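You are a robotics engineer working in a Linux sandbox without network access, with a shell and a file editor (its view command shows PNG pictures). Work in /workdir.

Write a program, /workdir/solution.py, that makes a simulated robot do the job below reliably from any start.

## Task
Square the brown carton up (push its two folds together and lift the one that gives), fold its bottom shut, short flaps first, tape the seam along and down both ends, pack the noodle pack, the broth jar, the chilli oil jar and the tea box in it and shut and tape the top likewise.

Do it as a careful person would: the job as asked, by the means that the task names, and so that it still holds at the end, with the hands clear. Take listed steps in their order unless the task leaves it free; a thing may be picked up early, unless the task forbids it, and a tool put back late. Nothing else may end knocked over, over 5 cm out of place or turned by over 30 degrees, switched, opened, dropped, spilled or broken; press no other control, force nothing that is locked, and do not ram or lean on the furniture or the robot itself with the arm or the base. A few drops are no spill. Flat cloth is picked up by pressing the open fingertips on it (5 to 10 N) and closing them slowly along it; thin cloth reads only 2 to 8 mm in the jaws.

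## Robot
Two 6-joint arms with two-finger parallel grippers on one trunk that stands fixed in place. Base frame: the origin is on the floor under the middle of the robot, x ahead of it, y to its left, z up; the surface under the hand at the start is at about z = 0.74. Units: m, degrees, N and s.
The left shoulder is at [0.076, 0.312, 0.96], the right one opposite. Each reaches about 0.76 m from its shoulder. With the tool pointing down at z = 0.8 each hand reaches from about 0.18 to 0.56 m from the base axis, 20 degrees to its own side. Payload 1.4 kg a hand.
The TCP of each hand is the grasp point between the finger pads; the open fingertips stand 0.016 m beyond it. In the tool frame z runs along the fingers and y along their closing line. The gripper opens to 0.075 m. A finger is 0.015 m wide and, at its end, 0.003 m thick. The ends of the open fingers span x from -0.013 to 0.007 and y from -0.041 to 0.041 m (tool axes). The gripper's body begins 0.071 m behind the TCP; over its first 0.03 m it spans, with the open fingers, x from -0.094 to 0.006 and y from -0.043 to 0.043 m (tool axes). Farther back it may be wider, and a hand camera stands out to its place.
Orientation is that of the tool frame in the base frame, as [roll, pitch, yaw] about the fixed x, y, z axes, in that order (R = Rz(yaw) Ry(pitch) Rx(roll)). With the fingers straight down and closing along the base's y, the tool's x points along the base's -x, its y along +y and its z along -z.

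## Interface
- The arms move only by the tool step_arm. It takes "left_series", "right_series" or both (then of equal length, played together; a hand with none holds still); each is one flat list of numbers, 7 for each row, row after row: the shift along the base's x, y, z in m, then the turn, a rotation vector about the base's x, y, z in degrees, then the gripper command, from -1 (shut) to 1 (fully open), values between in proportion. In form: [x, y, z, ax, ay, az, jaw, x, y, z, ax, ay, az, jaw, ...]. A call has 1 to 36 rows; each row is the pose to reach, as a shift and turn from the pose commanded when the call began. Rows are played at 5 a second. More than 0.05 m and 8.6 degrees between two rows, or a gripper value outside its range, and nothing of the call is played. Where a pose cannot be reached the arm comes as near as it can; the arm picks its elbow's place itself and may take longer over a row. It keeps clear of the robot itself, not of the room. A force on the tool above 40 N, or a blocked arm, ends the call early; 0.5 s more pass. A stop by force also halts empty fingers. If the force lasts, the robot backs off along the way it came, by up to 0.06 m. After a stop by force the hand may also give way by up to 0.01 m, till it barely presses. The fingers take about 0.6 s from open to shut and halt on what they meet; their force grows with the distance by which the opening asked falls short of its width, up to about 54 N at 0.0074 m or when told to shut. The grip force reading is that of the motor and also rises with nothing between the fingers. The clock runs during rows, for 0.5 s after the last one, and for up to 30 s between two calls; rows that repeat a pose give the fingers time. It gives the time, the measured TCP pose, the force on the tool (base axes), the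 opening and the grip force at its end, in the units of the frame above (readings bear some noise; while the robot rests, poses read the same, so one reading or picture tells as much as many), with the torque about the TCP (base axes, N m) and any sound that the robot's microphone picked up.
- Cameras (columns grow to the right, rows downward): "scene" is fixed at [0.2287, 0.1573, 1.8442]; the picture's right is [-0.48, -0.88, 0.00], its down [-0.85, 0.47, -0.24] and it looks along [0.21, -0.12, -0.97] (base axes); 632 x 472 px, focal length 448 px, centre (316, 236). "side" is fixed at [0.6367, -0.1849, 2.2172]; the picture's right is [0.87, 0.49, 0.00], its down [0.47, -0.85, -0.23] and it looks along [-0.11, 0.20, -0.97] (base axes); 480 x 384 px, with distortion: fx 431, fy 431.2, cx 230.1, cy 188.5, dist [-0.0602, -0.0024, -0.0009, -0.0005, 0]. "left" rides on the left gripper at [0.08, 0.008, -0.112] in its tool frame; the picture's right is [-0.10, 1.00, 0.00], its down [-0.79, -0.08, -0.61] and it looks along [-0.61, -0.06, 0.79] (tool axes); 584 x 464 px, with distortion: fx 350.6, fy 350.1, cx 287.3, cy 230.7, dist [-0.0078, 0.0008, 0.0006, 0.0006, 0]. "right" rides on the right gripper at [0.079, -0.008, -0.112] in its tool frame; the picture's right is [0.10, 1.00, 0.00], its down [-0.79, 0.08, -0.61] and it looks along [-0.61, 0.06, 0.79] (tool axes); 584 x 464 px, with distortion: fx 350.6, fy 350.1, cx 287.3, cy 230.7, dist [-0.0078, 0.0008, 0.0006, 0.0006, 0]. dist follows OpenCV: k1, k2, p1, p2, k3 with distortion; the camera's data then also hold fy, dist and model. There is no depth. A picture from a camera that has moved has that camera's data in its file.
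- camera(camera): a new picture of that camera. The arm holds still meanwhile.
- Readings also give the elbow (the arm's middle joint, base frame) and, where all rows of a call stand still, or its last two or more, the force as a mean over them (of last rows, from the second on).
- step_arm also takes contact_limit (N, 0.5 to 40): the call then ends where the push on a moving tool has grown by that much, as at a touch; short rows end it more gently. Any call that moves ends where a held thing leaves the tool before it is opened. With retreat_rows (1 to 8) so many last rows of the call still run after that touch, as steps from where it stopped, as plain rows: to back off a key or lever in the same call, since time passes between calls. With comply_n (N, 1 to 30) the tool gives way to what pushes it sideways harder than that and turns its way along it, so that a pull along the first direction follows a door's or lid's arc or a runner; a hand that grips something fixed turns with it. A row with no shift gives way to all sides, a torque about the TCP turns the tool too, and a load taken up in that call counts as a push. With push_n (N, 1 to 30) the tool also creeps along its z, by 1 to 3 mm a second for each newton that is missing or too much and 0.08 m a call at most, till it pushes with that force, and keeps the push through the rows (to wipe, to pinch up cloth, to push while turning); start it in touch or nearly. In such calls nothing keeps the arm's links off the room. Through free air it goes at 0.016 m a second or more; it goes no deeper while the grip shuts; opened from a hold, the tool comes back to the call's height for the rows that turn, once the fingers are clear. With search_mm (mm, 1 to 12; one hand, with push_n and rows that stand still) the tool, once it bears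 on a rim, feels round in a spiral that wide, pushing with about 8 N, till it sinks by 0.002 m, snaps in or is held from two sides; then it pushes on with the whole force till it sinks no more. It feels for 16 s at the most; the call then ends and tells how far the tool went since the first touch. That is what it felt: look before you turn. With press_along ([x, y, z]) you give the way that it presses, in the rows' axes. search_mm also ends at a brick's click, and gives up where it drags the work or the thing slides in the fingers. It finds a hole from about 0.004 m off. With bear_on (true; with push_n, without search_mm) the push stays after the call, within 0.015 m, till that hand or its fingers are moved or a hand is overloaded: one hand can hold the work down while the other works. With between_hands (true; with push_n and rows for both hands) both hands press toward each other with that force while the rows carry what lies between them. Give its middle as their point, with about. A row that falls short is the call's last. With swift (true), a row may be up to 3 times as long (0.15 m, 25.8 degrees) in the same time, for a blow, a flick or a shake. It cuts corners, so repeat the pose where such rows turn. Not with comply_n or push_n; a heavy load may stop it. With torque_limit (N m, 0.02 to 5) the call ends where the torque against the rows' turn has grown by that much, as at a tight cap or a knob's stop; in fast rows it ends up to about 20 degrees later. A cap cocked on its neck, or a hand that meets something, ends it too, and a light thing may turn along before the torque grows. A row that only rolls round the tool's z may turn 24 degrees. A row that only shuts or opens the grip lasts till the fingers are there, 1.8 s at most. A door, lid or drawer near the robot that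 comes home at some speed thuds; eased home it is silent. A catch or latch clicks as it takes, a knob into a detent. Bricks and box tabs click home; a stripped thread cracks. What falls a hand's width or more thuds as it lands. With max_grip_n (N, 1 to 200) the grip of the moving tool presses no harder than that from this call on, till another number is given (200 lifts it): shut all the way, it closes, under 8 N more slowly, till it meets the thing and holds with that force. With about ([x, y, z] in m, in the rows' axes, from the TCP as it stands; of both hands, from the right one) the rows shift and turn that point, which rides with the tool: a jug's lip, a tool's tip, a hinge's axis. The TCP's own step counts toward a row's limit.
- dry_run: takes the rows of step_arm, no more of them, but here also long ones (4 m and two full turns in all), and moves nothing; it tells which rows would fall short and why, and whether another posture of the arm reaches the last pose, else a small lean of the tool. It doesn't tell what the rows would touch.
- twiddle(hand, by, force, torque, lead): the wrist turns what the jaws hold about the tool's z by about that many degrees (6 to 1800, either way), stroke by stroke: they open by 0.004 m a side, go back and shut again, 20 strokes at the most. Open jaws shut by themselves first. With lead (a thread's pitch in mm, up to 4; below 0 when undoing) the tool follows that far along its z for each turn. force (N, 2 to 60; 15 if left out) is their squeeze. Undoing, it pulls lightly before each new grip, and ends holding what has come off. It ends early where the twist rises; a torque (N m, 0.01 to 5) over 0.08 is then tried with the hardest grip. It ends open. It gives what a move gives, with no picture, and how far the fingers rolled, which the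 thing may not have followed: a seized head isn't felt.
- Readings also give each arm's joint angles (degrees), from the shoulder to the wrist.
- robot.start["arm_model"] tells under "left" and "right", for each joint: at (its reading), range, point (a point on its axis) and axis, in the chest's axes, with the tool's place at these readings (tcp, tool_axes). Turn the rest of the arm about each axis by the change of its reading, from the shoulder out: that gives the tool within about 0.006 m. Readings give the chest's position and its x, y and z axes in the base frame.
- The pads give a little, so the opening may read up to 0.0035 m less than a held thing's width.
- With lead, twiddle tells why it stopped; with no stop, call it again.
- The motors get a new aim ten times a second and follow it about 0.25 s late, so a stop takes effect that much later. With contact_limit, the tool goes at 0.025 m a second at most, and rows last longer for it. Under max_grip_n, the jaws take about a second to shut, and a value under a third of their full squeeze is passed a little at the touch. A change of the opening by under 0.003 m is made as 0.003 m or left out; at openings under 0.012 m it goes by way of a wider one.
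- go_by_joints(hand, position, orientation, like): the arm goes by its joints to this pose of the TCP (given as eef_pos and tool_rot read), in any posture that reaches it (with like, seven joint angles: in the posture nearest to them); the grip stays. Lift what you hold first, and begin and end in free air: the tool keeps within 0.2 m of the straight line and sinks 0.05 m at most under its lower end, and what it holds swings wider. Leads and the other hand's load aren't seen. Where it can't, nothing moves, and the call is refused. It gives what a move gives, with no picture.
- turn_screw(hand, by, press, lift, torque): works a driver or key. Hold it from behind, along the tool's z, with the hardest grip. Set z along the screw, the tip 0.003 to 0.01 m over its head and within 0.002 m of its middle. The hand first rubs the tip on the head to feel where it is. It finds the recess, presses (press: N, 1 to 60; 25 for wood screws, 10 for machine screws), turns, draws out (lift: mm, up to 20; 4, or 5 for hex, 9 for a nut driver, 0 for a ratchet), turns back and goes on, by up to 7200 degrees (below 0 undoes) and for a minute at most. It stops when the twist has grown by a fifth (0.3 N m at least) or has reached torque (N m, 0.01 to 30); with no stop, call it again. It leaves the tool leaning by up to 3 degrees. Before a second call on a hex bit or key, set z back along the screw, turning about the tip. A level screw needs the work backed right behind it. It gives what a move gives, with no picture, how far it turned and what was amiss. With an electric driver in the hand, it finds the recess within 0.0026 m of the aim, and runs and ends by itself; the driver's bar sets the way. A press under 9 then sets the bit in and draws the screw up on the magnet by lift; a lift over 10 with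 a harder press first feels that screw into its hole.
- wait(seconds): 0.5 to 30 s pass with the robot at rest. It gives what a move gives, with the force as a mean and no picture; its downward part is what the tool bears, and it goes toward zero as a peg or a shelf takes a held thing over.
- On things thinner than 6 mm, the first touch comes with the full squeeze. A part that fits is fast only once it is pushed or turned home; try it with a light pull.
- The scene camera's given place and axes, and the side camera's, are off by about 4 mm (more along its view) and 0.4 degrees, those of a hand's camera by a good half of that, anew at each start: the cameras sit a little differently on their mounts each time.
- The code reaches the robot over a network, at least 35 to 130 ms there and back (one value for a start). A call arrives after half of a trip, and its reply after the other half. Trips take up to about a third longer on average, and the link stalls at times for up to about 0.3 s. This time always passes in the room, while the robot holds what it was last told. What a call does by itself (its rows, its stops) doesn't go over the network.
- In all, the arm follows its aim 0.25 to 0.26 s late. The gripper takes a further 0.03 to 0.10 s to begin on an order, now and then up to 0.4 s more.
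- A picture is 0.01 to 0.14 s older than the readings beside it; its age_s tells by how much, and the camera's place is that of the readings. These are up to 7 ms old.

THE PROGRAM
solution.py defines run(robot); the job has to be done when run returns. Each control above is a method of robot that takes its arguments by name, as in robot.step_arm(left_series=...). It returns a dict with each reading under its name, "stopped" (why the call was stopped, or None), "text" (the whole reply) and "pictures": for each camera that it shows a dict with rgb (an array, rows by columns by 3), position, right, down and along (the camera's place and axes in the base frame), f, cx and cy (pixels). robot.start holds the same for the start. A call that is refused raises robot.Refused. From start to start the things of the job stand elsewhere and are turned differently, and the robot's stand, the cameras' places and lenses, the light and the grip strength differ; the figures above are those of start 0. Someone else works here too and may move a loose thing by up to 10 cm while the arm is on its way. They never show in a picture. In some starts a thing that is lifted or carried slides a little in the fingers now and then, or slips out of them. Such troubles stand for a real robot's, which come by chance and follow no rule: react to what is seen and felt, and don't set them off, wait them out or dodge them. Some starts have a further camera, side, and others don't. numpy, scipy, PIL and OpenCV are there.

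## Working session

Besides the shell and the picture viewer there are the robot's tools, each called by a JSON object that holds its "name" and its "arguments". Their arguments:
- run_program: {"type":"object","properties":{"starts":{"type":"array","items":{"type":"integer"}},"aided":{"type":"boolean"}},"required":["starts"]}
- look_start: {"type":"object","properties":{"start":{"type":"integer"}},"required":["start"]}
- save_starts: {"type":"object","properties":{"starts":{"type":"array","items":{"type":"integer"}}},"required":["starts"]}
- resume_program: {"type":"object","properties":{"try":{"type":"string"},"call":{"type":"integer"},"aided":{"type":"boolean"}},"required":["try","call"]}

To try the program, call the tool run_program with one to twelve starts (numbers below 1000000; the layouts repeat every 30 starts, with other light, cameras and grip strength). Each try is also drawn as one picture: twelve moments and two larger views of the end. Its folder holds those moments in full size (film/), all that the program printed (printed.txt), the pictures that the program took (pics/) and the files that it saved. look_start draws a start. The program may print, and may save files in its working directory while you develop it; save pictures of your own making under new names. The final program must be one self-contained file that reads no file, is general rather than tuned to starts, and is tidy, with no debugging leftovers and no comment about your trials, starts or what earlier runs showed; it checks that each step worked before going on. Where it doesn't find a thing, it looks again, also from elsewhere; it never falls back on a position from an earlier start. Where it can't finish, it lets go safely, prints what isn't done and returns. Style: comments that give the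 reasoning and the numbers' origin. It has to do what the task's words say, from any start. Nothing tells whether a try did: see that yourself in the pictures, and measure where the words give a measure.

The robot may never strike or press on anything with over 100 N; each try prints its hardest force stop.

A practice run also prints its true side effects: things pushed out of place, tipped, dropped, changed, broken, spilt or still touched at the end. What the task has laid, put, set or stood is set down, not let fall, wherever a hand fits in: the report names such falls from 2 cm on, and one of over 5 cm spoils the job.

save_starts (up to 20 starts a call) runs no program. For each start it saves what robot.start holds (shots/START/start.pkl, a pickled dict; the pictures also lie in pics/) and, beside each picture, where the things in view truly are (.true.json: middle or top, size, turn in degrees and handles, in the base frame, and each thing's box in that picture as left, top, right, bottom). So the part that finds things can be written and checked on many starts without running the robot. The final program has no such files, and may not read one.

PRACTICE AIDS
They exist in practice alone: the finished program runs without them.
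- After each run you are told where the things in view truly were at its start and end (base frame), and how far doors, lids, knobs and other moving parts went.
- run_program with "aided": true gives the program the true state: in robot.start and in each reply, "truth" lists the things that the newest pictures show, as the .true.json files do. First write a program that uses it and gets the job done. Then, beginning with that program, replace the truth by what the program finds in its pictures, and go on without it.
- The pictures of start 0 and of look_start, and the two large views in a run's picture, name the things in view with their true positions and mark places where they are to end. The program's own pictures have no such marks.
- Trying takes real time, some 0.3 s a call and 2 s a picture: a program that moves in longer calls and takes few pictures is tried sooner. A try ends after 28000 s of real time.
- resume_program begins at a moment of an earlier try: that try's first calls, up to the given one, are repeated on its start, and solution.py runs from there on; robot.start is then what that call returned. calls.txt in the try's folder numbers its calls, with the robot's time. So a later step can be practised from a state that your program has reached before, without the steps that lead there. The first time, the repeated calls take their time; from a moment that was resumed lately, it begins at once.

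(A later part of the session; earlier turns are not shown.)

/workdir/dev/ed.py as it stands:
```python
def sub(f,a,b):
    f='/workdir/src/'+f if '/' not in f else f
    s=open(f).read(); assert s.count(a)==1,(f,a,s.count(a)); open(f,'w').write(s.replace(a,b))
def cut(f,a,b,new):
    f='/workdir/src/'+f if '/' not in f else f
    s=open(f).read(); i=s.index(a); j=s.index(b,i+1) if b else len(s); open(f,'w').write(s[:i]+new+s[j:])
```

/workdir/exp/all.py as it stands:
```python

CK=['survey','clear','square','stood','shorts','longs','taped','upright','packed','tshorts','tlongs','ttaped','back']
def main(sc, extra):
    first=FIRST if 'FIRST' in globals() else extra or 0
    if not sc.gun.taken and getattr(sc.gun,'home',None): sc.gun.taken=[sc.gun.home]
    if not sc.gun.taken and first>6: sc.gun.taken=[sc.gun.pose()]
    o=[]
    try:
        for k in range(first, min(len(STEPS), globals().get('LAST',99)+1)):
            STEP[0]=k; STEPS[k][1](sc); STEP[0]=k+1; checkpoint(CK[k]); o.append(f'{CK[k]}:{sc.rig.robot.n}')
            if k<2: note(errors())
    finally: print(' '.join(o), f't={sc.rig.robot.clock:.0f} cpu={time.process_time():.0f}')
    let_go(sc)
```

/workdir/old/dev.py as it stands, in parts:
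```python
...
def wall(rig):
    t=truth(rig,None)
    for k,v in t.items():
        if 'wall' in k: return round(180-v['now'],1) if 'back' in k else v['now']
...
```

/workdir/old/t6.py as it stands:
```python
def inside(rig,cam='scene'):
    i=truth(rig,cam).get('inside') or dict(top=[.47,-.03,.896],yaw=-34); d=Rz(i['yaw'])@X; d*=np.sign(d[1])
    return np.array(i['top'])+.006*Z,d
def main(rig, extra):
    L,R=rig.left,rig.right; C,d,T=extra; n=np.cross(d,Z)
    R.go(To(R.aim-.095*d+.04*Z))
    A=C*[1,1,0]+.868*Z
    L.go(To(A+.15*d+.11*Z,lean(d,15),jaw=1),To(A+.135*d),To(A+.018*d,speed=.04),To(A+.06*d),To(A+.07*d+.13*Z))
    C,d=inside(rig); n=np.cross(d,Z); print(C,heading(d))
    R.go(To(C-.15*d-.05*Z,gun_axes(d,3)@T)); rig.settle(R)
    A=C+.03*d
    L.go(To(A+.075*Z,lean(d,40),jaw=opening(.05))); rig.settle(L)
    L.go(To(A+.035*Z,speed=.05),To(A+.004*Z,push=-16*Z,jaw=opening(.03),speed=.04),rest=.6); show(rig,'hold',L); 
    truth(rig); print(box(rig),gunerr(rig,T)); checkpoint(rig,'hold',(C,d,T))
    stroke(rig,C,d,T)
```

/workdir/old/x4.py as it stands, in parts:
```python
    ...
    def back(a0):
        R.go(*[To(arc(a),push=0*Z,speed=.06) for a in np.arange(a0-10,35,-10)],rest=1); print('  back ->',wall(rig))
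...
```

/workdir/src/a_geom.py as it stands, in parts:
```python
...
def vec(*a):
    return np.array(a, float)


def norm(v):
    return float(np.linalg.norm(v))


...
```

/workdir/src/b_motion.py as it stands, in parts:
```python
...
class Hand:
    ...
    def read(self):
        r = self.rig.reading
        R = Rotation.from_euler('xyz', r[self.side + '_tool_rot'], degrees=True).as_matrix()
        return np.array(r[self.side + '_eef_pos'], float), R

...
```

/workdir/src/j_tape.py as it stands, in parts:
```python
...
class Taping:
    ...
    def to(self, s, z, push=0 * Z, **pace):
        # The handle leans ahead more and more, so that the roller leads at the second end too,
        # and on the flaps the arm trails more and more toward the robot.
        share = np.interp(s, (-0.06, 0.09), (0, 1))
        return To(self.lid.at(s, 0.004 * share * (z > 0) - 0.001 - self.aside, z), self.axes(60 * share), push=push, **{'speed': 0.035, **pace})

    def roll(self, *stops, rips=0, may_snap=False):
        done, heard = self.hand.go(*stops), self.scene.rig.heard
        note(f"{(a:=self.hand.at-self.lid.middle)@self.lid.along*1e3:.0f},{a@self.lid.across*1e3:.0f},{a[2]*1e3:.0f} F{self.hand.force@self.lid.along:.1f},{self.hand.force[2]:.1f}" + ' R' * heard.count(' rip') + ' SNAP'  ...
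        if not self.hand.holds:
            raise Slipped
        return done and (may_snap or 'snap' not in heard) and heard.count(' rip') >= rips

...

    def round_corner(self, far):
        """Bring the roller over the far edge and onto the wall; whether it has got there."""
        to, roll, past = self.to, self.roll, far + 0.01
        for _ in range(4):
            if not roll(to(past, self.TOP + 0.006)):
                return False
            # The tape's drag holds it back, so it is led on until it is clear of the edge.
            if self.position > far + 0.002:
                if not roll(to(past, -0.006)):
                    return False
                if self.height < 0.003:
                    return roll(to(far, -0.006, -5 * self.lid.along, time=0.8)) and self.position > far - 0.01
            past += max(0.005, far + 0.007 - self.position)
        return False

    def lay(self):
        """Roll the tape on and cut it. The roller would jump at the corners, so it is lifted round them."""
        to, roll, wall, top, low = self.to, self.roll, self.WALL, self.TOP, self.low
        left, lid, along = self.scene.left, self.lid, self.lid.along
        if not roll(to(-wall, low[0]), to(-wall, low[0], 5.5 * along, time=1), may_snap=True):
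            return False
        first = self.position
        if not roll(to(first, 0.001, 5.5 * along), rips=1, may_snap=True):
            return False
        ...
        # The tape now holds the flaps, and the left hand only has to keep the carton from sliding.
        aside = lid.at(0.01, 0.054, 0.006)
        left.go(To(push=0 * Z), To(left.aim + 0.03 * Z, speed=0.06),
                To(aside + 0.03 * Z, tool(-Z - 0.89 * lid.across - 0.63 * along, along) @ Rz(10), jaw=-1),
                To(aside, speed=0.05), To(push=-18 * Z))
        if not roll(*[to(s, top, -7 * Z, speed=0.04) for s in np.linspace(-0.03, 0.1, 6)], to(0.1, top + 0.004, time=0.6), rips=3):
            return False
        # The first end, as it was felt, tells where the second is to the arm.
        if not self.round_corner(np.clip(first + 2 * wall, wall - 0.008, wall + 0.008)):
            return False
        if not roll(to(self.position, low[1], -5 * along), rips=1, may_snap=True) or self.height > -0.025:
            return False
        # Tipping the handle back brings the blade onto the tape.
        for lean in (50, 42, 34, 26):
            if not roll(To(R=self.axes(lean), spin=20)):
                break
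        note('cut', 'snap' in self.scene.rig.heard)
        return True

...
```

```bash
cd /workdir && head -40 runs/091_start153/notes.txt | cut -c1-190; echo; cat runs/092_start151/notes.txt | cut -c1-190 | head -34; cat /tmp/mc_a.txt /tmp/mc_b.txt | cut -c1-220 | grep -v " ok " ; wc -l /tmp/mc_?.txt
```

```text
(713) upright [359, 1, -64, 90, 90, 90, 90, 90, 52, 91, 52, 89] shear 87 in [0.358, 0.005, 0.748] -64.0 bb=90 bt=53 fb=90 ft=53 lb=90 lt=89 rt=89 sup 0.76 n262 d[0.7 0.8 0.2 0. ]
(724) upright [486, -42, -35, 90, 90, 90, 90, 90, 52, 91, 52, 89] shear 87 in [0.486, -0.038, 0.748] -35.0 bb=90 bt=52 fb=90 ft=53 lb=90 lt=89 rb=90 rt=89 sup 0.68 n235 d[0.6 0.4 0.1 0. ]
(736) upright [484, -43, -31, 90, 90, 90, 90, 90, 52, 91, 52, 89] shear 87 in [0.484, -0.04, 0.748] -32.0 bb=90 bt=52 fb=90 ft=53 lb=90 lt=89 rb=90 rt=89 sup 0.71 n250 d[0.6 0.3 0.1 0. ]
gauge [-1.141  0.917 -8.975  0.     0.     0.   ] 0.84 27 [2.96  1.449 2.455 0.    0.    0.   ]
(757) upright [487, -41, -32, 90, 90, 90, 90, 90, 52, 91, 52, 89] shear 87 in [0.484, -0.04, 0.748] -32.0 bb=90 bt=52 lb=90 lt=89 rb=90 rt=89 sup 0.76 n404 d[0.7 0.8 0.2 0. ]
gauge [ 0.374 -0.019 -0.227  0.     0.     0.   ] 0.9 35 [0.845 1.186 0.912 0.    0.    0.   ]
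(772) upright [486, -42, -31, 90, 90, 90, 90, 90, 52, 91, 52, 89] shear 87 in [0.484, -0.04, 0.748] -32.0 bb=90 bt=52 lb=90 lt=89 rb=90 rt=89 sup 0.83 n386 d[0.7 0.8 0.2 0. ]
gauge [-1.46   0.247 -0.997  0.     0.     0.   ] 0.79 31 [0.867 1.258 1.079 0.    0.    0.   ]
gauge [ 0.     0.     0.    -1.46   3.827 -4.27 ] 0.51 55 [0.    0.    0.    0.865 0.923 1.814]
gun e(s,l,z) [ 1  6 -2] roller 1 handle [-2  1  1] tilt 89 aside 2.5
(784) astride |l [ 0.449 -0.021  0.837] e[-2  0  0] F[  0.5  -0.2 -12.5] w0.0339
(784) upright [486, -42, -31, 90, 90, 90, 90, 90, 52, 91, 52, 89] shear 87 in [0.484, -0.04, 0.748] -32.0 bb=90 bt=90 fb=90 ft=90 lb=90 lt=90 rt=90
-122,-5,-35 F4.6,1.3 R gun e(s,l,z) [-3  3  0] roller -4 handle [ 0  1 -1] tilt 88  87 in [0.484, -0.04, 0.748] -32.0 bb=90 bt=90 fb=90 ft=90 lb=90 lt=90 rt=90
-122,-1,-2 F4.7,1.0 R gun e(s,l,z) [-3  4  0] roller 1 handle [0 0 0] tilt 89  87 in [0.484, -0.04, 0.748] -32.0 bb=90 bt=90 fb=90 ft=90 lb=90 lt=90 rt=90
-61,-6,16 F0.4,-7.1 R R gun e(s,l,z) [0 5 2] roller -1 handle [0 0 0] tilt 88  87 in [0.484, -0.04, 0.748] -32.0 bb=90 bt=90 fb=90 ft=90 lb=90 lt=90 rt=90
92,0,26 F2.6,0.6 R R R R gun e(s,l,z) [-1  4 -3] roller 4 handle [1 0 0] tilt 89  87 in [0.484, -0.04, 0.748] -32.0 bb=90 bt=90 fb=90 ft=90 lb=90 lt=90 rb=90 rt=90
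133,5,34 F1.7,-0.6 gun e(s,l,z) [-1  4 -2] roller 7 handle [0 0 0] tilt 90  87 in [0.484, -0.04, 0.748] -32.0 bb=90 bt=90 fb=90 ft=90 lb=90 lt=90 rb=90 rt=90
131,-0,4 F2.2,-0.3 gun e(s,l,z) [-2  4 -2] roller 3 handle [0 0 0] tilt 90  87 in [0.484, -0.04, 0.748] -32.0 bb=90 bt=90 fb=90 ft=90 lb=90 lt=90 rb=90 rt=90
139,7,33 F2.2,-0.1 gun e(s,l,z) [-1  4 -3] roller 10 handle [0 0 0] tilt 91  87 in [0.484, -0.04, 0.748] -32.0 bb=90 bt=90 fb=90 ft=90 lb=90 lt=90 rb=90 rt=90
138,0,5 F1.5,-0.7 gun e(s,l,z) [-2  5 -2] roller 5 handle [ 0 -1  0] tilt 90  87 in [0.484, -0.04, 0.748] -32.0 bb=90 bt=90 fb=90 ft=90 lb=90 lt=90 rb=90 rt=90
144,6,35 F1.5,-0.8 gun e(s,l,z) [-1  4 -3] roller 10 handle [ 0 -1  0] tilt 91  87 in [0.484, -0.04, 0.748] -32.0 bb=90 bt=90 fb=90 ft=90 lb=90 lt=90 rb=90 rt=90
142,0,4 F1.8,-0.6 gun e(s,l,z) [-2  5 -1] roller 5 handle [ 0 -1  0] tilt 90  87 in [0.484, -0.04, 0.748] -32.0 bb=90 bt=90 fb=90 ft=90 lb=90 lt=90 rb=90 rt=90
149,6,34 F1.4,-0.8 gun e(s,l,z) [-1  4 -2] roller 9 handle [ 0  0 -1] tilt 91  87 in [0.484, -0.04, 0.748] -32.0 bb=90 bt=90 fb=90 ft=90 lb=90 lt=90 rb=90 rt=90
147,-2,5 F1.1,-1.1 gun e(s,l,z) [-2  4 -2] roller 2 handle [0 0 0] tilt 90  87 in [0.484, -0.04, 0.748] -32.0 bb=90 bt=90 fb=90 ft=90 lb=90 lt=90 rb=90 rt=90
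(810) upright [485, -42, -31, 90, 90, 90, 90, 90, 52, 91, 52, 89] shear 87 bt=90 fb=90 ft=90 lb=90 lt=90 rt=90 sup 0.79 n362 d[0.7 0.8 0.2 0. ]
sight side 1.0
taped False 1.0 (811) upright [485, -42, -31, 90, 90, 90, 90, 90, 52, 91, 52, 89] shear 87 bt=90 fb=90 ft=90 lb=90 lt=90 rt=90
(813) upright [485, -42, -31, 90, 90, 90, 90, 90, 52, 91, 52, 89] shear 87 bt=90 fb=90 ft=90 lb=90 lt=90 rt=90 sup 0.79 n364 d[0.7 0.8 0.2 0. ]
gauge [-0.125 -0.493  0.54   0.     0.     0.   ] 0.87 34 [0.83  1.209 0.981 0.    0.    0.   ]
(826) upright [486, -42, -31, 90, 90, 90, 90, 90, 52, 91, 52, 89] shear 87 bt=90 fb=90 ft=90 lb=90 lt=90 rt=90 sup 0.77 n356 d[0.7 0.8 0.2 0. ]
gauge [-2.356 -0.213 -0.425  0.     0.     0.   ] 0.82 32 [0.849 1.261 1.091 0.    0.    0.   ]
gauge [ 0.     0.     0.    -2.261  3.426 -4.684] 0.53 56 [0.    0.    0.    0.854 0.911 1.379]
gun e(s,l,z) [2 6 1] roller 0 handle [-1  1  1] tilt 89 aside 1.7
(838) astride |l [ 0.438 -0.015  0.837] e[-13   6   0] F[  4.1  -2.4 -16.7] w0.0345
(838) upright [486, -42, -31, 90, 90, 90, 90, 90, 52, 91, 52, 89] shear 87 bt=90 fb=90 ft=90 lb=90 lt=90 rt=90
-122,-7,-38 F4.6,1.6 R gun e(s,l,z) [-3  3  1] roller -5 handle [ 1  1 -1] tilt 88  87 bt=90 fb=90 ft=90 lb=90 lt=90 rt=90
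-122,-1,-1 F4.6,0.9 R gun e(s,l,z) [-3  3  1] roller 1 handle [1 1 0] tilt 89  87 bt=90 fb=90 ft=90 lb=90 lt=90 rt=90
-61,-6,16 F0.4,-7.1 R R gun e(s,l,z) [-1  4  3] roller -1 handle [0 0 0] tilt 88  87 bt=90 fb=90 ft=90 lb=90 lt=90 rt=90
91,-3,24 F2.3,0.7 R R R R gun e(s,l,z) [ 0  3 -2] roller 0 handle [ 0  0 -1] tilt 88  87 bt=90 fb=90 ft=90 lb=90 lt=90 rt=90
133,5,34 F1.3,-0.7 gun e(s,l,z) [-1  3 -2] roller 9 handle [ 0 -1  0] tilt 90  87 bt=90 fb=90 ft=90 lb=90 lt=90 rt=90

(632) upright [343, 4, -59, 90, 90, 90, 90, 90, 51, 89, 53, 89] shear 92 in [0.339, 0.003, 0.748] -58.0 bb=90 bt=51 fb=90 ft=53 lb=90 lt=89 rt=89 sup 0.95 n310 d[0.9 1.  0.3 0. ]
(640) upright [482, -40, -32, 90, 90, 90, 90, 90, 51, 89, 53, 89] shear 92 in [0.477, -0.037, 0.748] -32.0 bb=90 bt=51 fb=90 ft=53 lt=89 rt=89 sup 0.70 n231 d[0.7 0.3 0.1 0. ]
gauge [1.13  0.072 2.217 0.    0.    0.   ] 0.89 16 [1.844 1.403 1.887 0.    0.    0.   ]
(657) upright [480, -36, -33, 90, 90, 90, 90, 90, 51, 89, 53, 89] shear 92 bt=51 fb=90 ft=53 lt=89 rb=90 rt=89 sup 0.89 n424 d[0.9 1.  0.2 0. ]
gauge [ 1.126 -0.301  2.793  0.     0.     0.   ] 0.76 28 [0.872 1.406 1.464 0.    0.    0.   ]
(667) upright [480, -36, -33, 90, 90, 90, 90, 90, 51, 89, 53, 89] shear 92 bt=51 fb=90 ft=53 lt=89 rb=90 rt=89 sup 0.88 n422 d[0.9 1.  0.2 0. ]
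gauge [-0.95  -0.323  1.063  0.     0.     0.   ] 0.81 30 [0.897 1.37  1.461 0.    0.    0.   ]
gauge [ 0.     0.     0.    -4.924 -2.01  -3.237] 0.62 55 [0.    0.    0.    1.096 1.249 1.763]
gun e(s,l,z) [ 3 -7 -6] roller -12 handle [-2  3  1] tilt 88 aside -4.4
(678) astride |l [ 0.442 -0.013  0.836] e[-4  2 -1] F[  1.2  -0.5 -13.5]
(678) upright [480, -36, -33, 90, 90, 90, 90, 90, 51, 89, 53, 89] shear 92 bt=90 fb=90 ft=90 lt=90 rb=90 rt=90
-122,3,-36 F4.5,1.5 R gun e(s,l,z) [ 1 -6 -4] roller -7 handle [-1  2 -1] tilt 88  92 bt=90 fb=90 ft=90 lt=90 rb=90 rt=90
-121,1,-10 F4.8,2.1 R gun e(s,l,z) [ 0 -7 -5] roller -11 handle [-1  3 -1] tilt 88  92 bt=90 fb=90 ft=90 lt=90 rb=90 rt=90
-70,8,20 F0.7,-6.2 R R gun e(s,l,z) [ 2 -5 -2] roller -0 handle [-1  2  0] tilt 89  92 bt=90 fb=90 ft=90 lt=90 rb=90 rt=90
98,3,16 F0.5,0.8 R R R R gun e(s,l,z) [ 0 -4  4] roller -6 handle [0 4 1] tilt 88  92 bt=90 fb=90 ft=90 lt=90 rb=90 rt=90
138,9,22 F0.8,0.7 gun e(s,l,z) [-1 -4  5] roller 1 handle [0 3 1] tilt 90  92 bt=90 fb=90 ft=90 lt=90 rb=90 rt=90
138,4,-6 F0.2,0.1 gun e(s,l,z) [-1 -4  5] roller -5 handle [0 3 1] tilt 89  92 bt=90 fb=90 ft=90 lt=90 rb=90 rt=90
126,-1,-6 F-5.5,-0.5 R gun e(s,l,z) [ 4 -4  4] roller -9 handle [-1  2  2] tilt 89  92 bt=90 fb=90 ft=90 lt=90 rb=90 rt=90
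125,4,-37 F-5.2,-0.8 R gun e(s,l,z) [ 4 -3  5] roller -2 handle [-1  2  2] tilt 90  92 bt=90 fb=90 ft=90 lt=90 rb=90 rt=90
124,8,-31 F-5.3,-1.6 R gun e(s,l,z) [ 5 -3  4] roller 2 handle [-2  2  2] tilt 91  92 bt=90 fb=90 ft=90 lt=90 rb=90 rt=90
123,8,-34 F-4.4,-0.2 SNAP gun e(s,l,z) [ 5 -4  3] roller 1 handle [-2  2  1] tilt 91  92 bt=90 fb=90 ft=90 lt=90 rb=90 rt=90
cut True
(701) upright [480, -36, -33, 90, 90, 90, 90, 90, 90, 90, 90, 90] shear 92 bt=90 fb=90 ft=90 lt=90 rt=90 sup 0.89 n420 d[0.9 1.  0.2 0. ]
sight side 1.0
taped True 1.0 (702) upright [480, -36, -33, 90, 90, 90, 90, 90, 90, 90, 90, 90] shear 92 bt=90 fb=90 ft=90 lt=90 rt=90
== ttaped call 702 t=1349 cpu=8
gauge [-1.35   1.007 -8.391  0.     0.     0.   ] 1.0 33 [2.934 1.424 2.134 0.    0.    0.   ]
== back call 722 t=1382 cpu=10
no tape gun
no tape gun
no tape gun
no tape gun
   62 /tmp/mc_a.txt
   62 /tmp/mc_b.txt
  124 total
```

```bash
cd /workdir && cat > /tmp/e2.py <<'E'
exec(open('/workdir/dev/ed.py').read())
cut('j_tape.py','    def round_corner(','    def lay(self):','''    def lead(self, s, z, push, short):
        """Roll to a place, and on by what the tape's drag and the wrist's friction leave the roller short of it.

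        Gives the aim that has got it there, or None.
        """
        for _ in range(4):
            if not self.roll(self.to(s, z, push), may_snap=push.any()):
                return None
            missing = short()
            if norm(missing) < 0.005:
                return s, z
            s, z = vec(s, z) + missing
        return None

    def descend(self, far):
        """Take the roller over the far edge and down the wall. Pressed on above the edge, it would roll back."""
        on, push = self.lead(far + 0.01, self.TOP + 0.006, 0 * Z, lambda: vec(max(0, far + 0.007 - self.position), 0)), -5 * self.lid.along
        under = on and self.lead(on[0], -0.006, 0 * Z, lambda: vec(0, min(0, -0.007 - self.height)))
        if not under or not self.roll(self.to(far, under[1], push, time=0.8)) or self.position < far - 0.01:
            return False
        low = self.low[1]
        return bool(self.lead(self.position, low + under[1] + 0.006, push, lambda: vec(0, min(0, low + 0.002 - self.height))))

''')
cut('j_tape.py','''        if not self.round_corner(''','''        # Tipping the handle''','''        if not self.descend(np.clip(first + 2 * wall, wall - 0.008, wall + 0.008)):
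            return False
''')
E
python3 /tmp/e2.py; grep -c LOST /tmp/mc_a.txt /tmp/mc_b.txt; grep LOST /tmp/mc_?.txt | cut -c1-260; awk '{print NF}' /tmp/mc_?.txt | sort -n | uniq -c | tr '\n' ';'; sort -t' ' -k1n /tmp/mc_b.txt | awk 'NF>23' | cut -c1-300
```

```text
/tmp/mc_a.txt:1
/tmp/mc_b.txt:2
/tmp/mc_a.txt:8 1 ok ch0>300,-460 no30>300,440 te45>400,440 | LOST ta42>380,-360 ta15>380,-361 | no3>378,9 br45>400,-240 br10>364,-85 ch11>310,-27 te12>315,38 | ta15>379,-361 | ta42>680,-471 16s
/tmp/mc_b.txt:24 2 ok moved ta [ 525. -524.   26.] br0>300,-460 no30>300,440 ch0>380,-460 te30>400,440 | LOST ta10>420,-300 ta15>418,-298 | no3>387,8 br10>360,-76 ch11>309,-24 te12>317,43 | ta15>419,-298 | ta10>526,-522 17s
/tmp/mc_b.txt:8 3 ok moved ch [ 374. -281.  112.] ch0>300,-460 no30>300,440 te45>400,440 | LOST ta42>360,-340 ta15>362,-340 | no3>367,20 br45>420,-260 br10>355,-70 ch11>306,-16 te12>313,36 | ta15>363,-339 | ta42>671,-469 16s
      4 3;     31 20;      5 21;      8 22;     16 23;     15 25;     17 26;      6 27;     13 28;      9 29;0 2 ok moved no [458. 378. 101.] no15>300,440 ch45>300,-460 | ta10>360,-340 ta15>359,-339 | no3>363,14 br15>460,-300 br10>342,-68 ch11>310,-23 te52>320,300 te12>319,46 | ta15>358,-338 | ta10>582,-443 12s
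0 3 ok moved ch [ 683. -270.   -9.] no15>300,440 | ta10>360,-360 ta15>358,-357 | no3>372,3 br15>280,-280 br10>350,-72 ch38>280,-280 ch11>306,-19 te52>320,300 te12>313,34 | ta15>356,-358 | ta10>584,-441 12s
1 2 ok moved te [476. 468. 157.] ta10>460,-440 ch15>600,-380 br30>600,-300 | ta10>360,-360 ta15>362,-359 | no52>320,300 no3>369,10 br15>280,-260 br10>351,-71 ch15>280,-280 ch11>323,-11 te38>320,300 te12>321,49 | ta15>366,-359 | ta10>443,-261 22s
1 3 ok moved ta [ 462. -173.   14.] ta10>460,-440 te0>300,440 ch15>600,-380 br30>600,-300 | ta10>360,-360 ta15>361,-359 | no52>360,320 no3>372,24 br15>280,-260 br10>357,-78 ch15>280,-280 ch11>320,-27 te12>317,50 | ta15>363,-357 | ta10>461,-172 20s
2 2 ok moved no [361. 382. -41.] no15>300,440 br0>300,-440 te0>400,440 ch15>380,-440 | ta35>440,-320 ta15>441,-317 | no3>362,-8 br10>372,-70 ch11>310,-30 te12>326,34 | ta15>445,-317 | ta35>716,-361 17s
2 3 ok moved te [526. 289. -51.] no15>300,440 br0>300,-440 te0>400,440 ch15>380,-440 | ta35>420,-280 ta15>417,-281 | no3>377,10 br10>362,-71 ch11>320,-15 te12>320,37 | ta15>417,-280 | ta35>713,-356 15s
3 2 ok moved te [ 654.  247. -163.] ta25>460,-440 br15>600,-360 no30>300,440 | ta10>360,-360 ta15>359,-359 | no3>377,14 br15>280,-260 br10>361,-85 ch55>460,-300 ch11>314,-17 te30>320,300 te12>318,35 | ta15>363,-358 | ta10>619,-354 18s
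3 3 ok moved no [520. 280.  -0.] br0>300,-440 no30>300,440 | ta25>360,-320 ta15>362,-317 | no3>378,5 br10>343,-62 ch55>280,-420 ch11>302,-28 te30>320,300 te12>312,36 | ta15>363,-318 | ta25>646,-360 13s
4 2 ok moved br [ 507. -236. -121.] ta10>460,-440 br0>600,-360 ch30>600,-280 | ta10>360,-360 ta15>364,-359 | no3>371,25 br0>280,-260 br10>343,-69 ch0>280,-280 ch11>308,-30 te30>320,300 te12>325,52 | ta15>364,-361 | ta10>523,-366 21s
4 3 ok moved ta [ 512. -323.  -34.] ta10>460,-440 br30>600,-360 ch30>600,-280 | ta10>360,-360 ta15>358,-360 | no3>376,17 br30>280,-260 br10>362,-46 ch15>280,-260 ch11>307,-17 te30>320,300 te12>305,48 | ta15>357,-361 | ta10>513,-323 19s
5 2 ok moved br [ 526. -138.  -30.] ta25>460,-440 no30>300,440 br15>600,-360 ch45>600,-280 | ta10>360,-360 ta15>358,-361 | no3>364,18 br15>280,-260 br10>358,-77 ch15>280,-260 ch11>316,-8 te30>320,300 te12>318,48 | ta15>358,-359 | ta15>656,-333 20s
5 3 ok moved ta [ 622. -357.  -36.] ta10>460,-440 no30>300,440 br30>600,-360 ch45>600,-280 | ta10>360,-360 ta15>367,-358 | no3>377,18 br15>280,-280 br10>351,-89 ch15>280,-280 ch11>316,-7 te30>320,300 te12>328,24 | ta15>367,-359 | ta10>623,-359 20s
6 2 ok moved br [ 328. -163.   58.] br0>300,-460 no15>300,440 ch0>380,-460 te0>400,440 | ta10>380,-280 ta15>377,-283 | no3>380,14 br10>348,-83 ch11>327,-27 te12>315,38 | ta15>378,-282 | ta10>521,-526 17s
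6 3 ok moved te [627. 275. -21.] br0>300,-460 no15>300,440 ch0>380,-460 | ta10>380,-280 ta15>378,-277 | no3>362,11 br10>351,-87 ch11>320,-23 te30>320,300 te12>320,39 | ta15>376,-279 | ta10>523,-525 17s
7 2 ok moved no [ 544.  241. -144.] te0>300,440 br0>300,-460 no0>420,440 | ta25>360,-340 ta15>359,-335 | no3>379,21 br10>346,-78 ch30>400,-240 ch11>317,-21 te12>321,51 | ta15>359,-335 | ta25>609,-502 16s
7 3 ok moved ta [ 642. -422.  -11.] te0>300,440 br0>300,-460 no22>420,460 | ta25>360,-340 ta15>359,-344 | no3>377,13 br10>353,-79 ch30>400,-240 ch11>305,-22 te12>322,44 | ta15>358,-343 | ta25>640,-422 16s
8 2 ok moved no [410. 179. 155.] ch0>300,-460 no15>300,440 te52>400,440 | ta42>360,-340 ta15>360,-341 | no3>382,23 br45>420,-260 br10>347,-75 ch11>323,-30 te12>306,42 | ta15>357,-344 | ta42>675,-472 14s
8 3 ok moved ch [ 374. -281.  112.] ch0>300,-460 no30>300,440 te45>400,440 | LOST ta42>360,-340 ta15>362,-340 | no3>367,20 br45>420,-260 br10>355,-70 ch11>306,-16 te12>313,36 | ta15>363,-339 | ta42>671,-469 16s
9 2 ok moved ta [ 649. -262.   17.] ta25>460,-440 no15>300,440 br15>600,-360 te0>400,440 ch45>600,-280 | ta10>360,-360 ta15>360,-358 | no3>361,5 br15>280,-260 br10>360,-72 ch15>280,-280 ch11>315,-21 te12>311,29 | ta15>362,-356 | ta15>650,-256 21s
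9 3 ok moved ta [ 585. -391.   24.] no15>300,440 br0>300,-440 te0>400,440 ch30>380,-440 | ta10>400,-280 ta15>405,-280 | no3>356,15 br10>344,-82 ch11>312,-18 te12>315,38 | ta15>404,-279 | ta10>584,-388 16s
10 2 ok moved br [ 601.  -78. -128.] ta10>460,-440 ch30>600,-380 br30>600,-300 no30>300,440 | ta10>360,-360 ta15>361,-362 | no3>379,23 br15>280,-260 br10>329,-78 ch30>280,-280 ch11>316,-22 te38>320,300 te12>316,39 | ta15>361,-363 | ta10>431,-304 19s
10 3 ok moved te [608. 134. -60.] ta10>460,-440 ch30>600,-380 no30>300,440 te30>400,440 br30>600,-300 | ta10>360,-360 ta15>357,-362 | no3>382,25 br15>280,-260 br10>358,-80 ch15>280,-260 ch11>316,-17 te12>304,23 | ta15>359,-361 | ta10>434,-301 22s
11 2 ok moved ch [ 421. -293. -161.] ch0>300,-460 no30>300,440 te15>400,440 br45>380,-420 | ta10>440,-300 ta15>439,-298 | no3>376,11 br10>345,-74 ch11>315,-18 te12>317,25 | ta15>437,-299 | ta10>519,-436 13s
11 3 ok moved ch [ 532. -305. -162.] no30>300,440 ch0>300,-460 te15>400,440 br52>380,-420 | ta10>440,-300 ta15>440,-299 | no3>370,0 br10>349,-74 ch11>310,-17 te12>329,49 | ta15>441,-300 | ta10>519,-436 14s
12 2 ok moved te [667. 286. -92.] no30>300,440 br30>300,-420 | ta10>380,-360 ta15>381,-361 | no3>386,8 br10>343,-72 ch45>280,-400 ch11>316,-23 te30>320,300 te12>316,26 | ta15>377,-360 | ta10>439,-464 12s
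12 3 ok moved no [474. 193. 150.] no30>300,440 br45>300,-420 | ta10>380,-360 ta15>376,-358 | no3>378,26 br10>343,-78 ch38>280,-400 ch11>313,-26 te38>320,300 te12>316,50 | ta15>376,-359 | ta10>435,-468 12s
13 2 ok moved ta [ 610. -332.  -19.] ta10>460,-440 no15>300,440 br30>600,-360 ch45>600,-280 | ta10>360,-360 ta15>361,-358 | no3>374,9 br30>280,-260 br10>370,-85 ch15>280,-280 ch11>305,-24 te30>320,300 te12>320,50 | ta15>364,-362 | ta10>609,-333 18s
13 3 ok moved br [ 467. -142.   41.] no15>300,440 br0>300,-440 ch50>380,-440 | ta10>420,-280 ta15>420,-280 | no3>368,17 br10>347,-73 ch11>319,-30 te30>320,300 te12>320,31 | ta15>416,-279 | ta10>594,-400 13s
14 2 ok moved ch [ 626. -145.  -20.] br0>300,-440 no15>300,440 ch30>380,-440 | ta35>400,-280 ta15>401,-282 | no3>367,22 br10>345,-88 ch11>316,-17 te30>320,300 te12>302,38 | ta15>400,-280 | ta35>727,-352 13s
14 3 ok moved ch [604. -88. -39.] br0>300,-440 no15>300,440 ch30>380,-440 | ta42>440,-320 ta15>441,-320 | no3>365,15 br10>353,-85 ch11>310,-23 te30>320,300 te12>316,55 | ta15>441,-320 | ta42>726,-346 15s
15 2 ok moved te [616. 182. -14.] ta10>460,-440 no15>300,440 ch30>600,-380 | ta10>360,-360 ta15>364,-359 | no3>375,20 br55>280,-240 br10>334,-62 ch15>280,-280 ch11>309,-16 te30>320,300 te12>321,43 | ta15>365,-360 | ta10>498,-411 16s
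15 3 ok moved ta [ 447. -416.    1.] ta10>460,-440 no30>300,440 ch30>600,-380 | ta10>360,-360 ta15>359,-361 | no3>373,18 br50>280,-240 br10>372,-84 ch30>280,-260 ch11>311,-16 te30>320,300 te12>324,46 | ta15>359,-363 | ta10>447,-418 17s
16 2 ok moved ta [ 655. -361.   33.] no15>300,440 br0>300,-440 ch0>380,-440 | ta35>420,-280 ta15>424,-279 | no3>368,20 br10>360,-63 ch11>303,-16 te30>320,300 te12>324,36 | ta15>425,-281 | ta35>658,-365 14s
16 3 ok moved br [ 413. -323.   82.] no15>300,440 br0>300,-440 ch45>380,-480 | ta10>420,-320 ta15>420,-318 | no3>375,16 br10>362,-62 ch55>300,-340 ch11>317,-19 te30>320,300 te12>310,41 | ta15>419,-316 | ta10>576,-397 19s
17 2 ok moved ta [ 557. -420.   40.] ta10>420,-460 br30>600,-360 no30>300,440 te15>400,440 | ta10>360,-360 ta15>361,-360 | no3>376,16 br30>280,-300 br10>349,-75 ch30>280,-300 ch11>312,-15 te12>311,40 | ta15>361,-360 | ta10>562,-421 21s
17 3 ok moved te [614. 119. 124.] br0>300,-460 no30>300,440 te30>400,440 | ta10>360,-340 ta15>361,-339 | no3>383,8 br10>340,-86 ch30>280,-400 ch11>329,-16 te12>305,40 | ta15>360,-340 | ta10>579,-475 16s
18 2 ok moved ta [ 577. -325.  -30.] ta10>460,-440 no15>300,440 ch30>600,-380 br45>600,-300 | ta10>360,-360 ta15>361,-363 | no3>380,6 br30>280,-260 br10>333,-82 ch15>280,-280 ch11>312,-24 te12>328,47 | ta15>363,-363 | ta10>577,-325 21s
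18 3 ok moved ch [ 409. -245.   89.] ta10>460,-440 no15>300,440 ch30>600,-380 br45>600,-300 | ta10>360,-360 ta15>362,-363 | no3>375,15 br15>280,-260 br10>344,-85 ch15>280,-280 ch11>307,-25 te12>310,43 | ta15>364,-367 | ta10>553,-377 23s
19 2 ok moved no [318. 193. 148.] no15>300,440 br0>300,-460 te15>400,440 | ta42>380,-340 ta15>380,-340 | no3>371,19 br10>340,-76 ch15>280,-380 ch11>310,-15 te12>311,43 | ta15>379,-338 | ta42>713,-442 15s
19 3 ok moved ta [ 672. -479.   -2.] no15>300,440 br0>300,-460 te15>400,440 | ta35>360,-340 ta15>364,-340 | no3>373,14 br10>339,-64 ch15>280,-400 ch11>315,-31 te12>329,31 | ta15>366,-346 | ta35>670,-482 17s
20 2 ok moved no [486. 330. 164.] ch0>300,-460 no30>300,440 br30>380,-460 | ta15>420,-300 ta15>420,-301 | no3>368,22 br10>335,-73 ch11>307,-28 te30>320,300 te12>310,48 | ta15>419,-305 | ta15>601,-452 15s
20 3 ok moved te [648. 308. -78.] no15>300,440 ch0>300,-460 br30>380,-460 | ta15>420,-300 ta15>417,-303 | no3>371,8 br10>332,-72 ch11>314,-29 te30>320,300 te12>311,44 | ta15>422,-301 | ta15>605,-444 17s
21 2 ok moved ch [ 564. -113.  180.] te0>300,440 ch0>300,-460 no30>480,440 br30>380,-460 | ta25>420,-300 ta15>421,-301 | no3>378,13 br10>350,-73 ch11>304,-24 te12>322,32 | ta15>423,-302 | ta25>592,-514 18s
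21 3 ok moved br [ 576. -268.  -89.] te15>300,440 br0>300,-460 ch30>380,-460 no30>480,440 | ta25>380,-280 ta15>379,-283 | no3>382,20 br10>347,-72 ch11>320,-26 te12>323,42 | ta15>378,-283 | ta25>598,-515 19s
22 2 ok moved ta [ 596. -292.  -29.] ta10>460,-440 no15>300,440 te0>400,440 br30>600,-360 ch30>600,-280 | ta10>360,-360 ta15>361,-362 | no3>372,13 br30>280,-260 br10>350,-77 ch15>280,-280 ch11>312,-17 te12>319,44 | ta15>358,-362 | ta10>596,-298 20s
22 3 ok moved ta [ 539. -289.  -20.] ta10>460,-440 no15>300,440 te0>400,440 br15>600,-360 ch15>600,-280 | ta10>360,-360 ta15>361,-358 | no3>360,12 br15>280,-260 br10>350,-55 ch15>280,-280 ch11>317,-8 te12>305,29 | ta15>362,-358 | ta10>540,-292 23s
23 2 ok moved ta [ 607. -417.  -13.] ch0>300,-440 no30>300,440 br0>380,-440 | ta10>420,-280 ta15>420,-279 | no3>374,29 br10>360,-71 ch11>314,-23 te30>320,300 te12>317,31 | ta15>419,-279 | ta15>609,-415 14s
23 3 ok moved ta [ 568. -432.   16.] ch0>300,-440 no30>300,440 br0>380,-420 | ta10>440,-300 ta15>435,-301 | no3>371,26 br10>347,-71 ch11>313,-21 te30>320,300 te12>312,38 | ta15>432,-296 | ta10>575,-433 16s
24 2 ok moved ta [ 525. -524.   26.] br0>300,-460 no30>300,440 ch0>380,-460 te30>400,440 | LOST ta10>420,-300 ta15>418,-298 | no3>387,8 br10>360,-76 ch11>309,-24 te12>317,43 | ta15>419,-298 | ta10>526,-522 17s
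24 3 ok moved ta [ 417. -478.   14.] br0>280,-460 no15>300,440 ch15>600,-380 te30>400,440 | ta10>360,-360 ta15>362,-362 | no3>379,10 br10>349,-70 ch15>480,-300 ch11>309,-19 te12>326,24 | ta15>362,-361 | ta10>418,-478 20s
25 2 ok moved ch [ 661. -174.  112.] te0>300,440 br30>300,-440 ch45>380,-440 | ta10>420,-280 ta15>422,-278 | no15>320,300 no3>377,23 br10>341,-79 ch11>326,-16 te12>314,36 | ta15>423,-278 | ta10>598,-367 11s
25 3 ok moved ch [625. -18. 100.] te0>300,440 br15>300,-440 ch45>380,-440 | ta10>440,-320 ta15>439,-320 | no22>320,300 no3>373,26 br10>348,-82 ch11>304,-22 te12>319,37 | ta15>440,-322 | ta15>597,-373 12s
26 2 ok moved te [560. 241. 104.] ta10>460,-440 no15>300,440 te15>400,440 br30>600,-360 ch45>600,-280 | ta10>360,-360 ta15>360,-357 | no3>377,28 br30>280,-260 br10>365,-79 ch15>280,-260 ch11>316,-27 te12>319,42 | ta15>358,-354 | ta10>567,-374 18s
26 3 ok moved br [ 653. -265. -114.] ta10>460,-440 no15>300,440 te0>400,440 ch45>600,-380 | ta10>360,-360 ta15>363,-359 | no3>397,6 br30>280,-260 br10>352,-72 ch15>280,-280 ch11>329,-34 te12>317,51 | ta15>365,-358 | ta10>574,-374 14s
27 2 ok moved no [508. 301.  34.] br0>300,-440 te0>300,440 no0>420,440 | ta42>380,-340 ta15>379,-335 | no3>378,11 br10>352,-87 ch55>280,-380 ch11>310,-18 te12>314,36 | ta15>376,-337 | ta42>729,-395 14s
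27 3 ok moved ch [ 703. -313.  -95.] br0>300,-440 te0>300,440 no15>420,440 | ta42>380,-340 ta15>380,-341 | no3>382,21 br10>358,-74 ch38>280,-380 ch11>308,-20 te12>316,43 | ta15>382,-343 | ta42>739,-386 14s
28 2 ok moved br [ 620. -137. -154.] ta10>460,-440 br30>600,-360 | ta10>360,-360 ta15>359,-359 | no15>320,300 no3>378,28 br30>280,-260 br10>346,-64 ch59>460,-300 ch11>305,-22 te30>320,300 te12>312,36 | ta15>361,-360 | ta10>531,-335 14s
28 3 ok moved no [446. 381.  41.] ta10>460,-440 no15>300,460 br45>600,-360 | ta10>360,-360 ta15>358,-361 | no3>373,7 br15>280,-260 br10>335,-79 ch59>460,-300 ch11>311,-17 te30>320,300 te12>319,43 | ta15>359,-362 | ta10>527,-325 13s
29 2 ok moved br [ 511. -184. -130.] ta10>460,-440 br15>600,-360 ch45>600,-280 | ta10>360,-360 ta15>361,-357 | no15>320,300 no3>373,17 br15>280,-260 br10>349,-73 ch15>280,-280 ch11>316,-31 te15>320,300 te12>316,37 | ta15>361,-356 | ta10>470,-359 19s
29 3 ok moved ta [ 455. -309.   14.] ta10>460,-440 br15>600,-360 ch45>600,-280 | ta10>360,-360 ta15>358,-359 | no3>360,15 br15>280,-260 br10>353,-77 ch15>280,-260 ch11>309,-14 te15>320,300 te12>310,26 | ta15>357,-359 | ta10>459,-303 18s
```

```bash
cd /workdir && cat > /tmp/e3.py <<'E'
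exec(open('/workdir/dev/ed.py').read())
cut('j_tape.py','    def lead(','    def lay(self):','''    def descend(self, far):
        """Take the roller over the far edge and down the wall; pressed on too early, it would roll back."""
        to, roll, push = self.to, self.roll, -5 * self.lid.along
        # The tape's drag and the wrist's friction leave it up to 12 mm short, so the aim goes on by that much.
        s, z = far + 0.01, -0.006
        for _ in range(3):
            if not roll(to(s, self.TOP + 0.006)):
                return False
            if self.position > far + 0.002:
                break
            s += far + 0.007 - self.position
        for _ in range(3):
            if not roll(to(s, z)):
                return False
            if self.height < -0.002:
                break
            z -= self.height + 0.007
        if not roll(to(far, z, push, time=0.8)) or self.position < far - 0.01:
            return False
        return roll(to(self.position, self.low[1] + z + 0.006, push), rips=1, may_snap=True) and self.height < -0.025

''')
E
python3 /tmp/e3.py; echo "FIRST=11; LAST=12" > exp/f.py; ./mk all.py,f.py 090_start153 tlongs; sed -n '/def lay/,/def run/p' src/j_tape.py
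```

```text
resume 090_start153 711
    def lay(self):
        """Roll the tape on and cut it. The roller would jump at the corners, so it is lifted round them."""
        to, roll, wall, top, low = self.to, self.roll, self.WALL, self.TOP, self.low
        left, lid, along = self.scene.left, self.lid, self.lid.along
        if not roll(to(-wall, low[0]), to(-wall, low[0], 5.5 * along, time=1), may_snap=True):
            return False
        first = self.position
        if not roll(to(first, 0.001, 5.5 * along), rips=1, may_snap=True):
            return False
        self.holds = True
        if not roll(to(first - 0.002, 0.001, time=0.6), to(first - 0.006, top + 0.019), to(first + 0.027, top + 0.017),
                    to(first + 0.027, top, -7 * Z, time=1.2), to(-0.055, top, -7 * Z), rips=1):
            return False
        # The tape now holds the flaps, and the left hand only has to keep the carton from sliding.
        aside = lid.at(0.01, 0.054, 0.006)
        left.go(To(push=0 * Z), To(left.aim + 0.03 * Z, speed=0.06),
                To(aside + 0.03 * Z, tool(-Z - 0.89 * lid.across - 0.63 * along, along) @ Rz(10), jaw=-1),
                To(aside, speed=0.05), To(push=-18 * Z))
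        if not roll(*[to(s, top, -7 * Z, speed=0.04) for s in np.linspace(-0.03, 0.1, 6)], to(0.1, top + 0.004, time=0.6), rips=3):
            return False
        # The first end, as it was felt, tells where the second is to the arm.
        if not self.descend(np.clip(first + 2 * wall, wall - 0.008, wall + 0.008)):
            return False
        # Tipping the handle back brings the blade onto the tape.
        for lean in (50, 42, 34, 26):
            if not roll(To(R=self.axes(lean), spin=20)):
                break
        note('cut', 'snap' in self.scene.rig.heard)
        return True

    def run(self):
```

{"name": "resume_program", "arguments": {"try": "090_start153", "call": 711, "aided": true}}

```text
start 153: the program ran to its end; ended at 1494 s after 113 calls; force stops 0; side effects: none; picture: runs/093_start153/film.png
truly, at the start (base frame, m): brown carton middle [0.527, 0.05, 0.742], turned -95.0 degrees; noodle pack middle [0.467, 0.253, 0.761], turned -17.0 degrees; brown carton inside top [0.488, 0.054, 0.813], turned -95.0 degrees; broth jar middle [0.461, -0.228, 0.773], turned 58.0 degrees; chilli oil jar middle [0.689, -0.001, 0.769], turned 162.0 degrees; tea box middle [0.668, 0.295, 0.77], turned -159.0 degrees; brown carton back bottom flap middle [0.435, -0.083, 0.751], turned to 0.0 degrees (shut 90.0, open 0.0); brown carton left bottom flap middle [0.453, 0.097, 0.748], turned to 0.0 degrees (shut 90.0, open 0.0); brown carton back wall middle [0.516, -0.089, 0.751], turned to 178.0 degrees (shut 90.0, open 0.0); brown carton right wall middle [0.513, -0.129, 0.744], turned to 2.0 degrees (shut 90.0, open 0.0); brown carton front bottom flap middle [0.446, 0.057, 0.742], turned to 0.0 degrees (shut 90.0,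 open 0.0); brown carton left wall middle [0.53, 0.09, 0.748], turned to 2.0 degrees (shut 90.0, open 0.0); brown carton back top flap middle [0.597, -0.095, 0.751], turned to 0.0 degrees (shut 90.0, open 0.0); brown carton right top flap middle [0.59, -0.135, 0.744], turned to -0.0 degrees (shut 90.0, open 0.0); brown carton left top flap middle [0.607, 0.084, 0.748], turned to 0.0 degrees (shut 90.0, open 0.0); brown carton front top flap middle [0.608, 0.044, 0.742], turned to 0.0 degrees (shut 90.0, open 0.0)
truly, at the end (base frame, m): brown carton middle [0.526, 0.018, 0.787], turned -34.0 degrees; brown carton back wall middle [0.45, -0.104, 0.787], turned to 92.6 degrees (shut 90.0, open 0.0); brown carton back top flap middle [0.47, -0.075, 0.833], turned to 90.3 degrees (shut 90.0, open 0.0); brown carton right top flap middle [0.55, -0.087, 0.829], turned to 90.0 degrees (shut 90.0, open 0.0); brown carton left wall middle [0.395, 0.02, 0.787], turned to 87.4 degrees (shut 90.0, open 0.0); brown carton left top flap middle [0.426, 0.001, 0.829], turned to 90.0 degrees (shut 90.0, open 0.0)
truly, parts that move: brown carton back bottom flap turns from 90 (shut) to 0 (open) degrees: 0 at the start, 0 to 90 on the way, 90 at the end; brown carton left bottom flap turns from 90 (shut) to 0 (open) degrees: 0 at the start, 0 to 89.7 on the way, 89.7 at the end; brown carton back wall turns from 90 (shut) to 0 (open) degrees: 178 at the start, 92.6 to 178 on the way, 92.6 at the end; brown carton right wall turns from 90 (shut) to 0 (open) degrees: 2 at the start, 2 to 87.4 on the way, 87.4 at the end; brown carton front bottom flap turns from 90 (shut) to 0 (open) degrees: 0 at the start, 0 to 90 on the way, 90 at the end; brown carton left wall turns from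 90 (shut) to 0 (open) degrees: 2 at the start, 2 to 87.4 on the way, 87.4 at the end; brown carton back top flap turns from 90 (shut) to 0 (open) degrees: 0 at the start, 0 to 90.3 on the way, 90.3 at the end; brown carton right top flap turns from 90 (shut) to 0 (open) degrees: -0 at the start, -0 to 90 on the way, 90 at the end
ttaped:799 back:822 t=1490 cpu=9
```

```bash
cd /workdir && grep -E " F-?[0-9]|taped|cut" runs/093_start153/notes.txt | cut -c1-40; echo "FIRST=6; LAST=6" > exp/f.py; ./mk all.py,f.py 090_start158 longs
```

```text
-122,-5,-38 F4.7,1.9 R gun e(s,l,z) [-4 
-122,1,-0 F4.7,0.7 R gun e(s,l,z) [-3  4
-60,-5,14 F0.4,-6.9 R R gun e(s,l,z) [-1
91,-1,25 F2.0,0.3 R R R R gun e(s,l,z) [
133,7,35 F0.9,-1.2 gun e(s,l,z) [ 1  4 -
133,3,5 F1.4,-0.8 gun e(s,l,z) [ 0  4 -1
133,2,-8 F1.2,-0.9 gun e(s,l,z) [ 0  4 -
122,-1,-9 F-4.1,-0.8 R gun e(s,l,z) [ 5 
122,6,-40 F-5.4,-1.9 R gun e(s,l,z) [4 5
121,9,-38 F-5.0,-1.8 R R SNAP gun e(s,l,
cut True
taped True 1.0 (799) upright [487, -44, 
== ttaped call 799 t=1451 cpu=7
resume 090_start158 197
```

View /workdir/runs/093_start153/film.png

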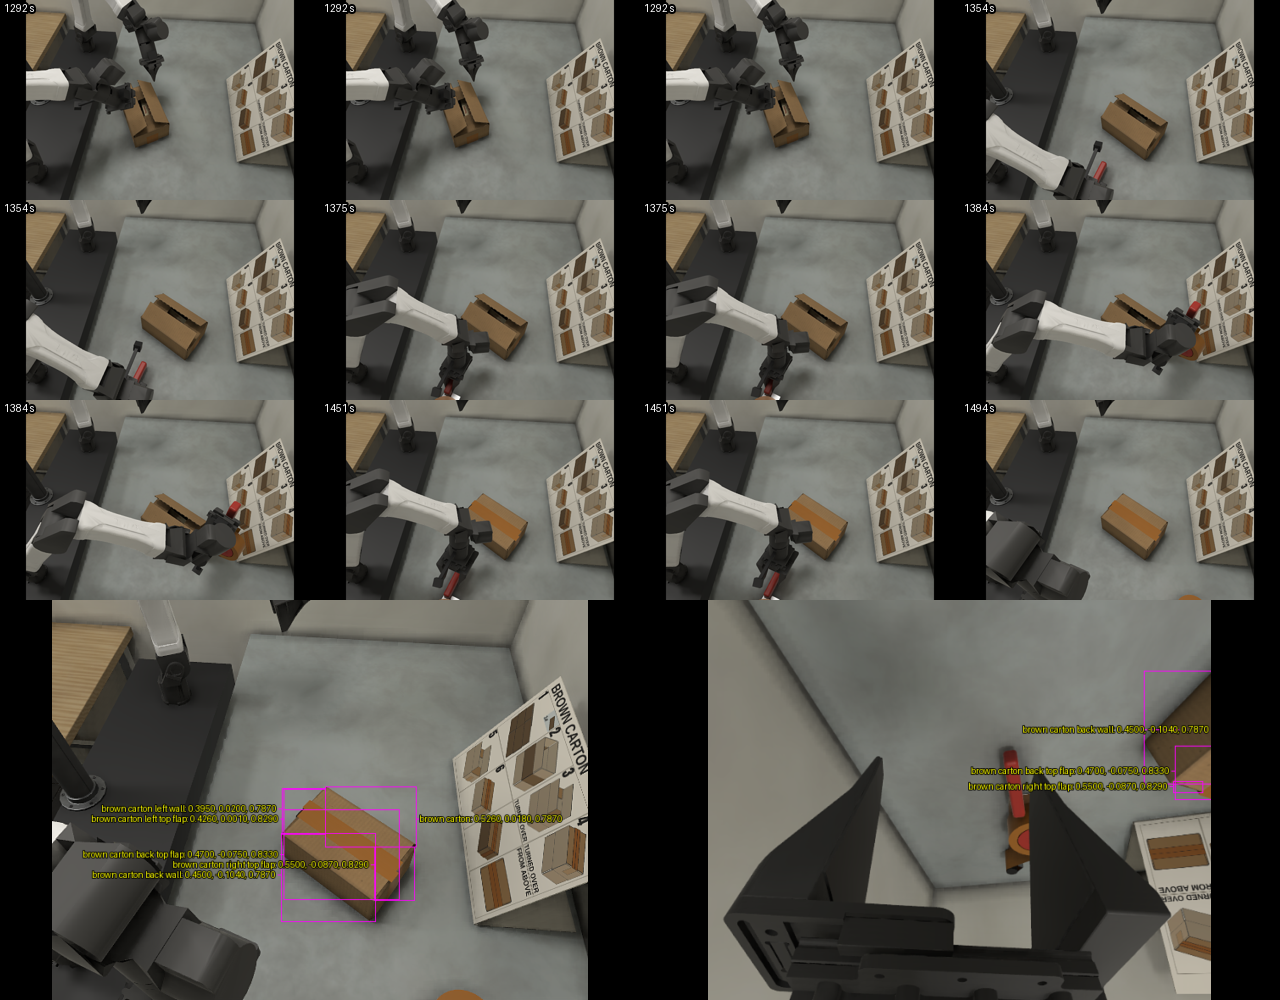

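```bash
cd /workdir && echo "FIRST=8; LAST=8" > exp/f.py; ./mk all.py,f.py 090_start159 noo
```

```text
resume 090_start159 418
```

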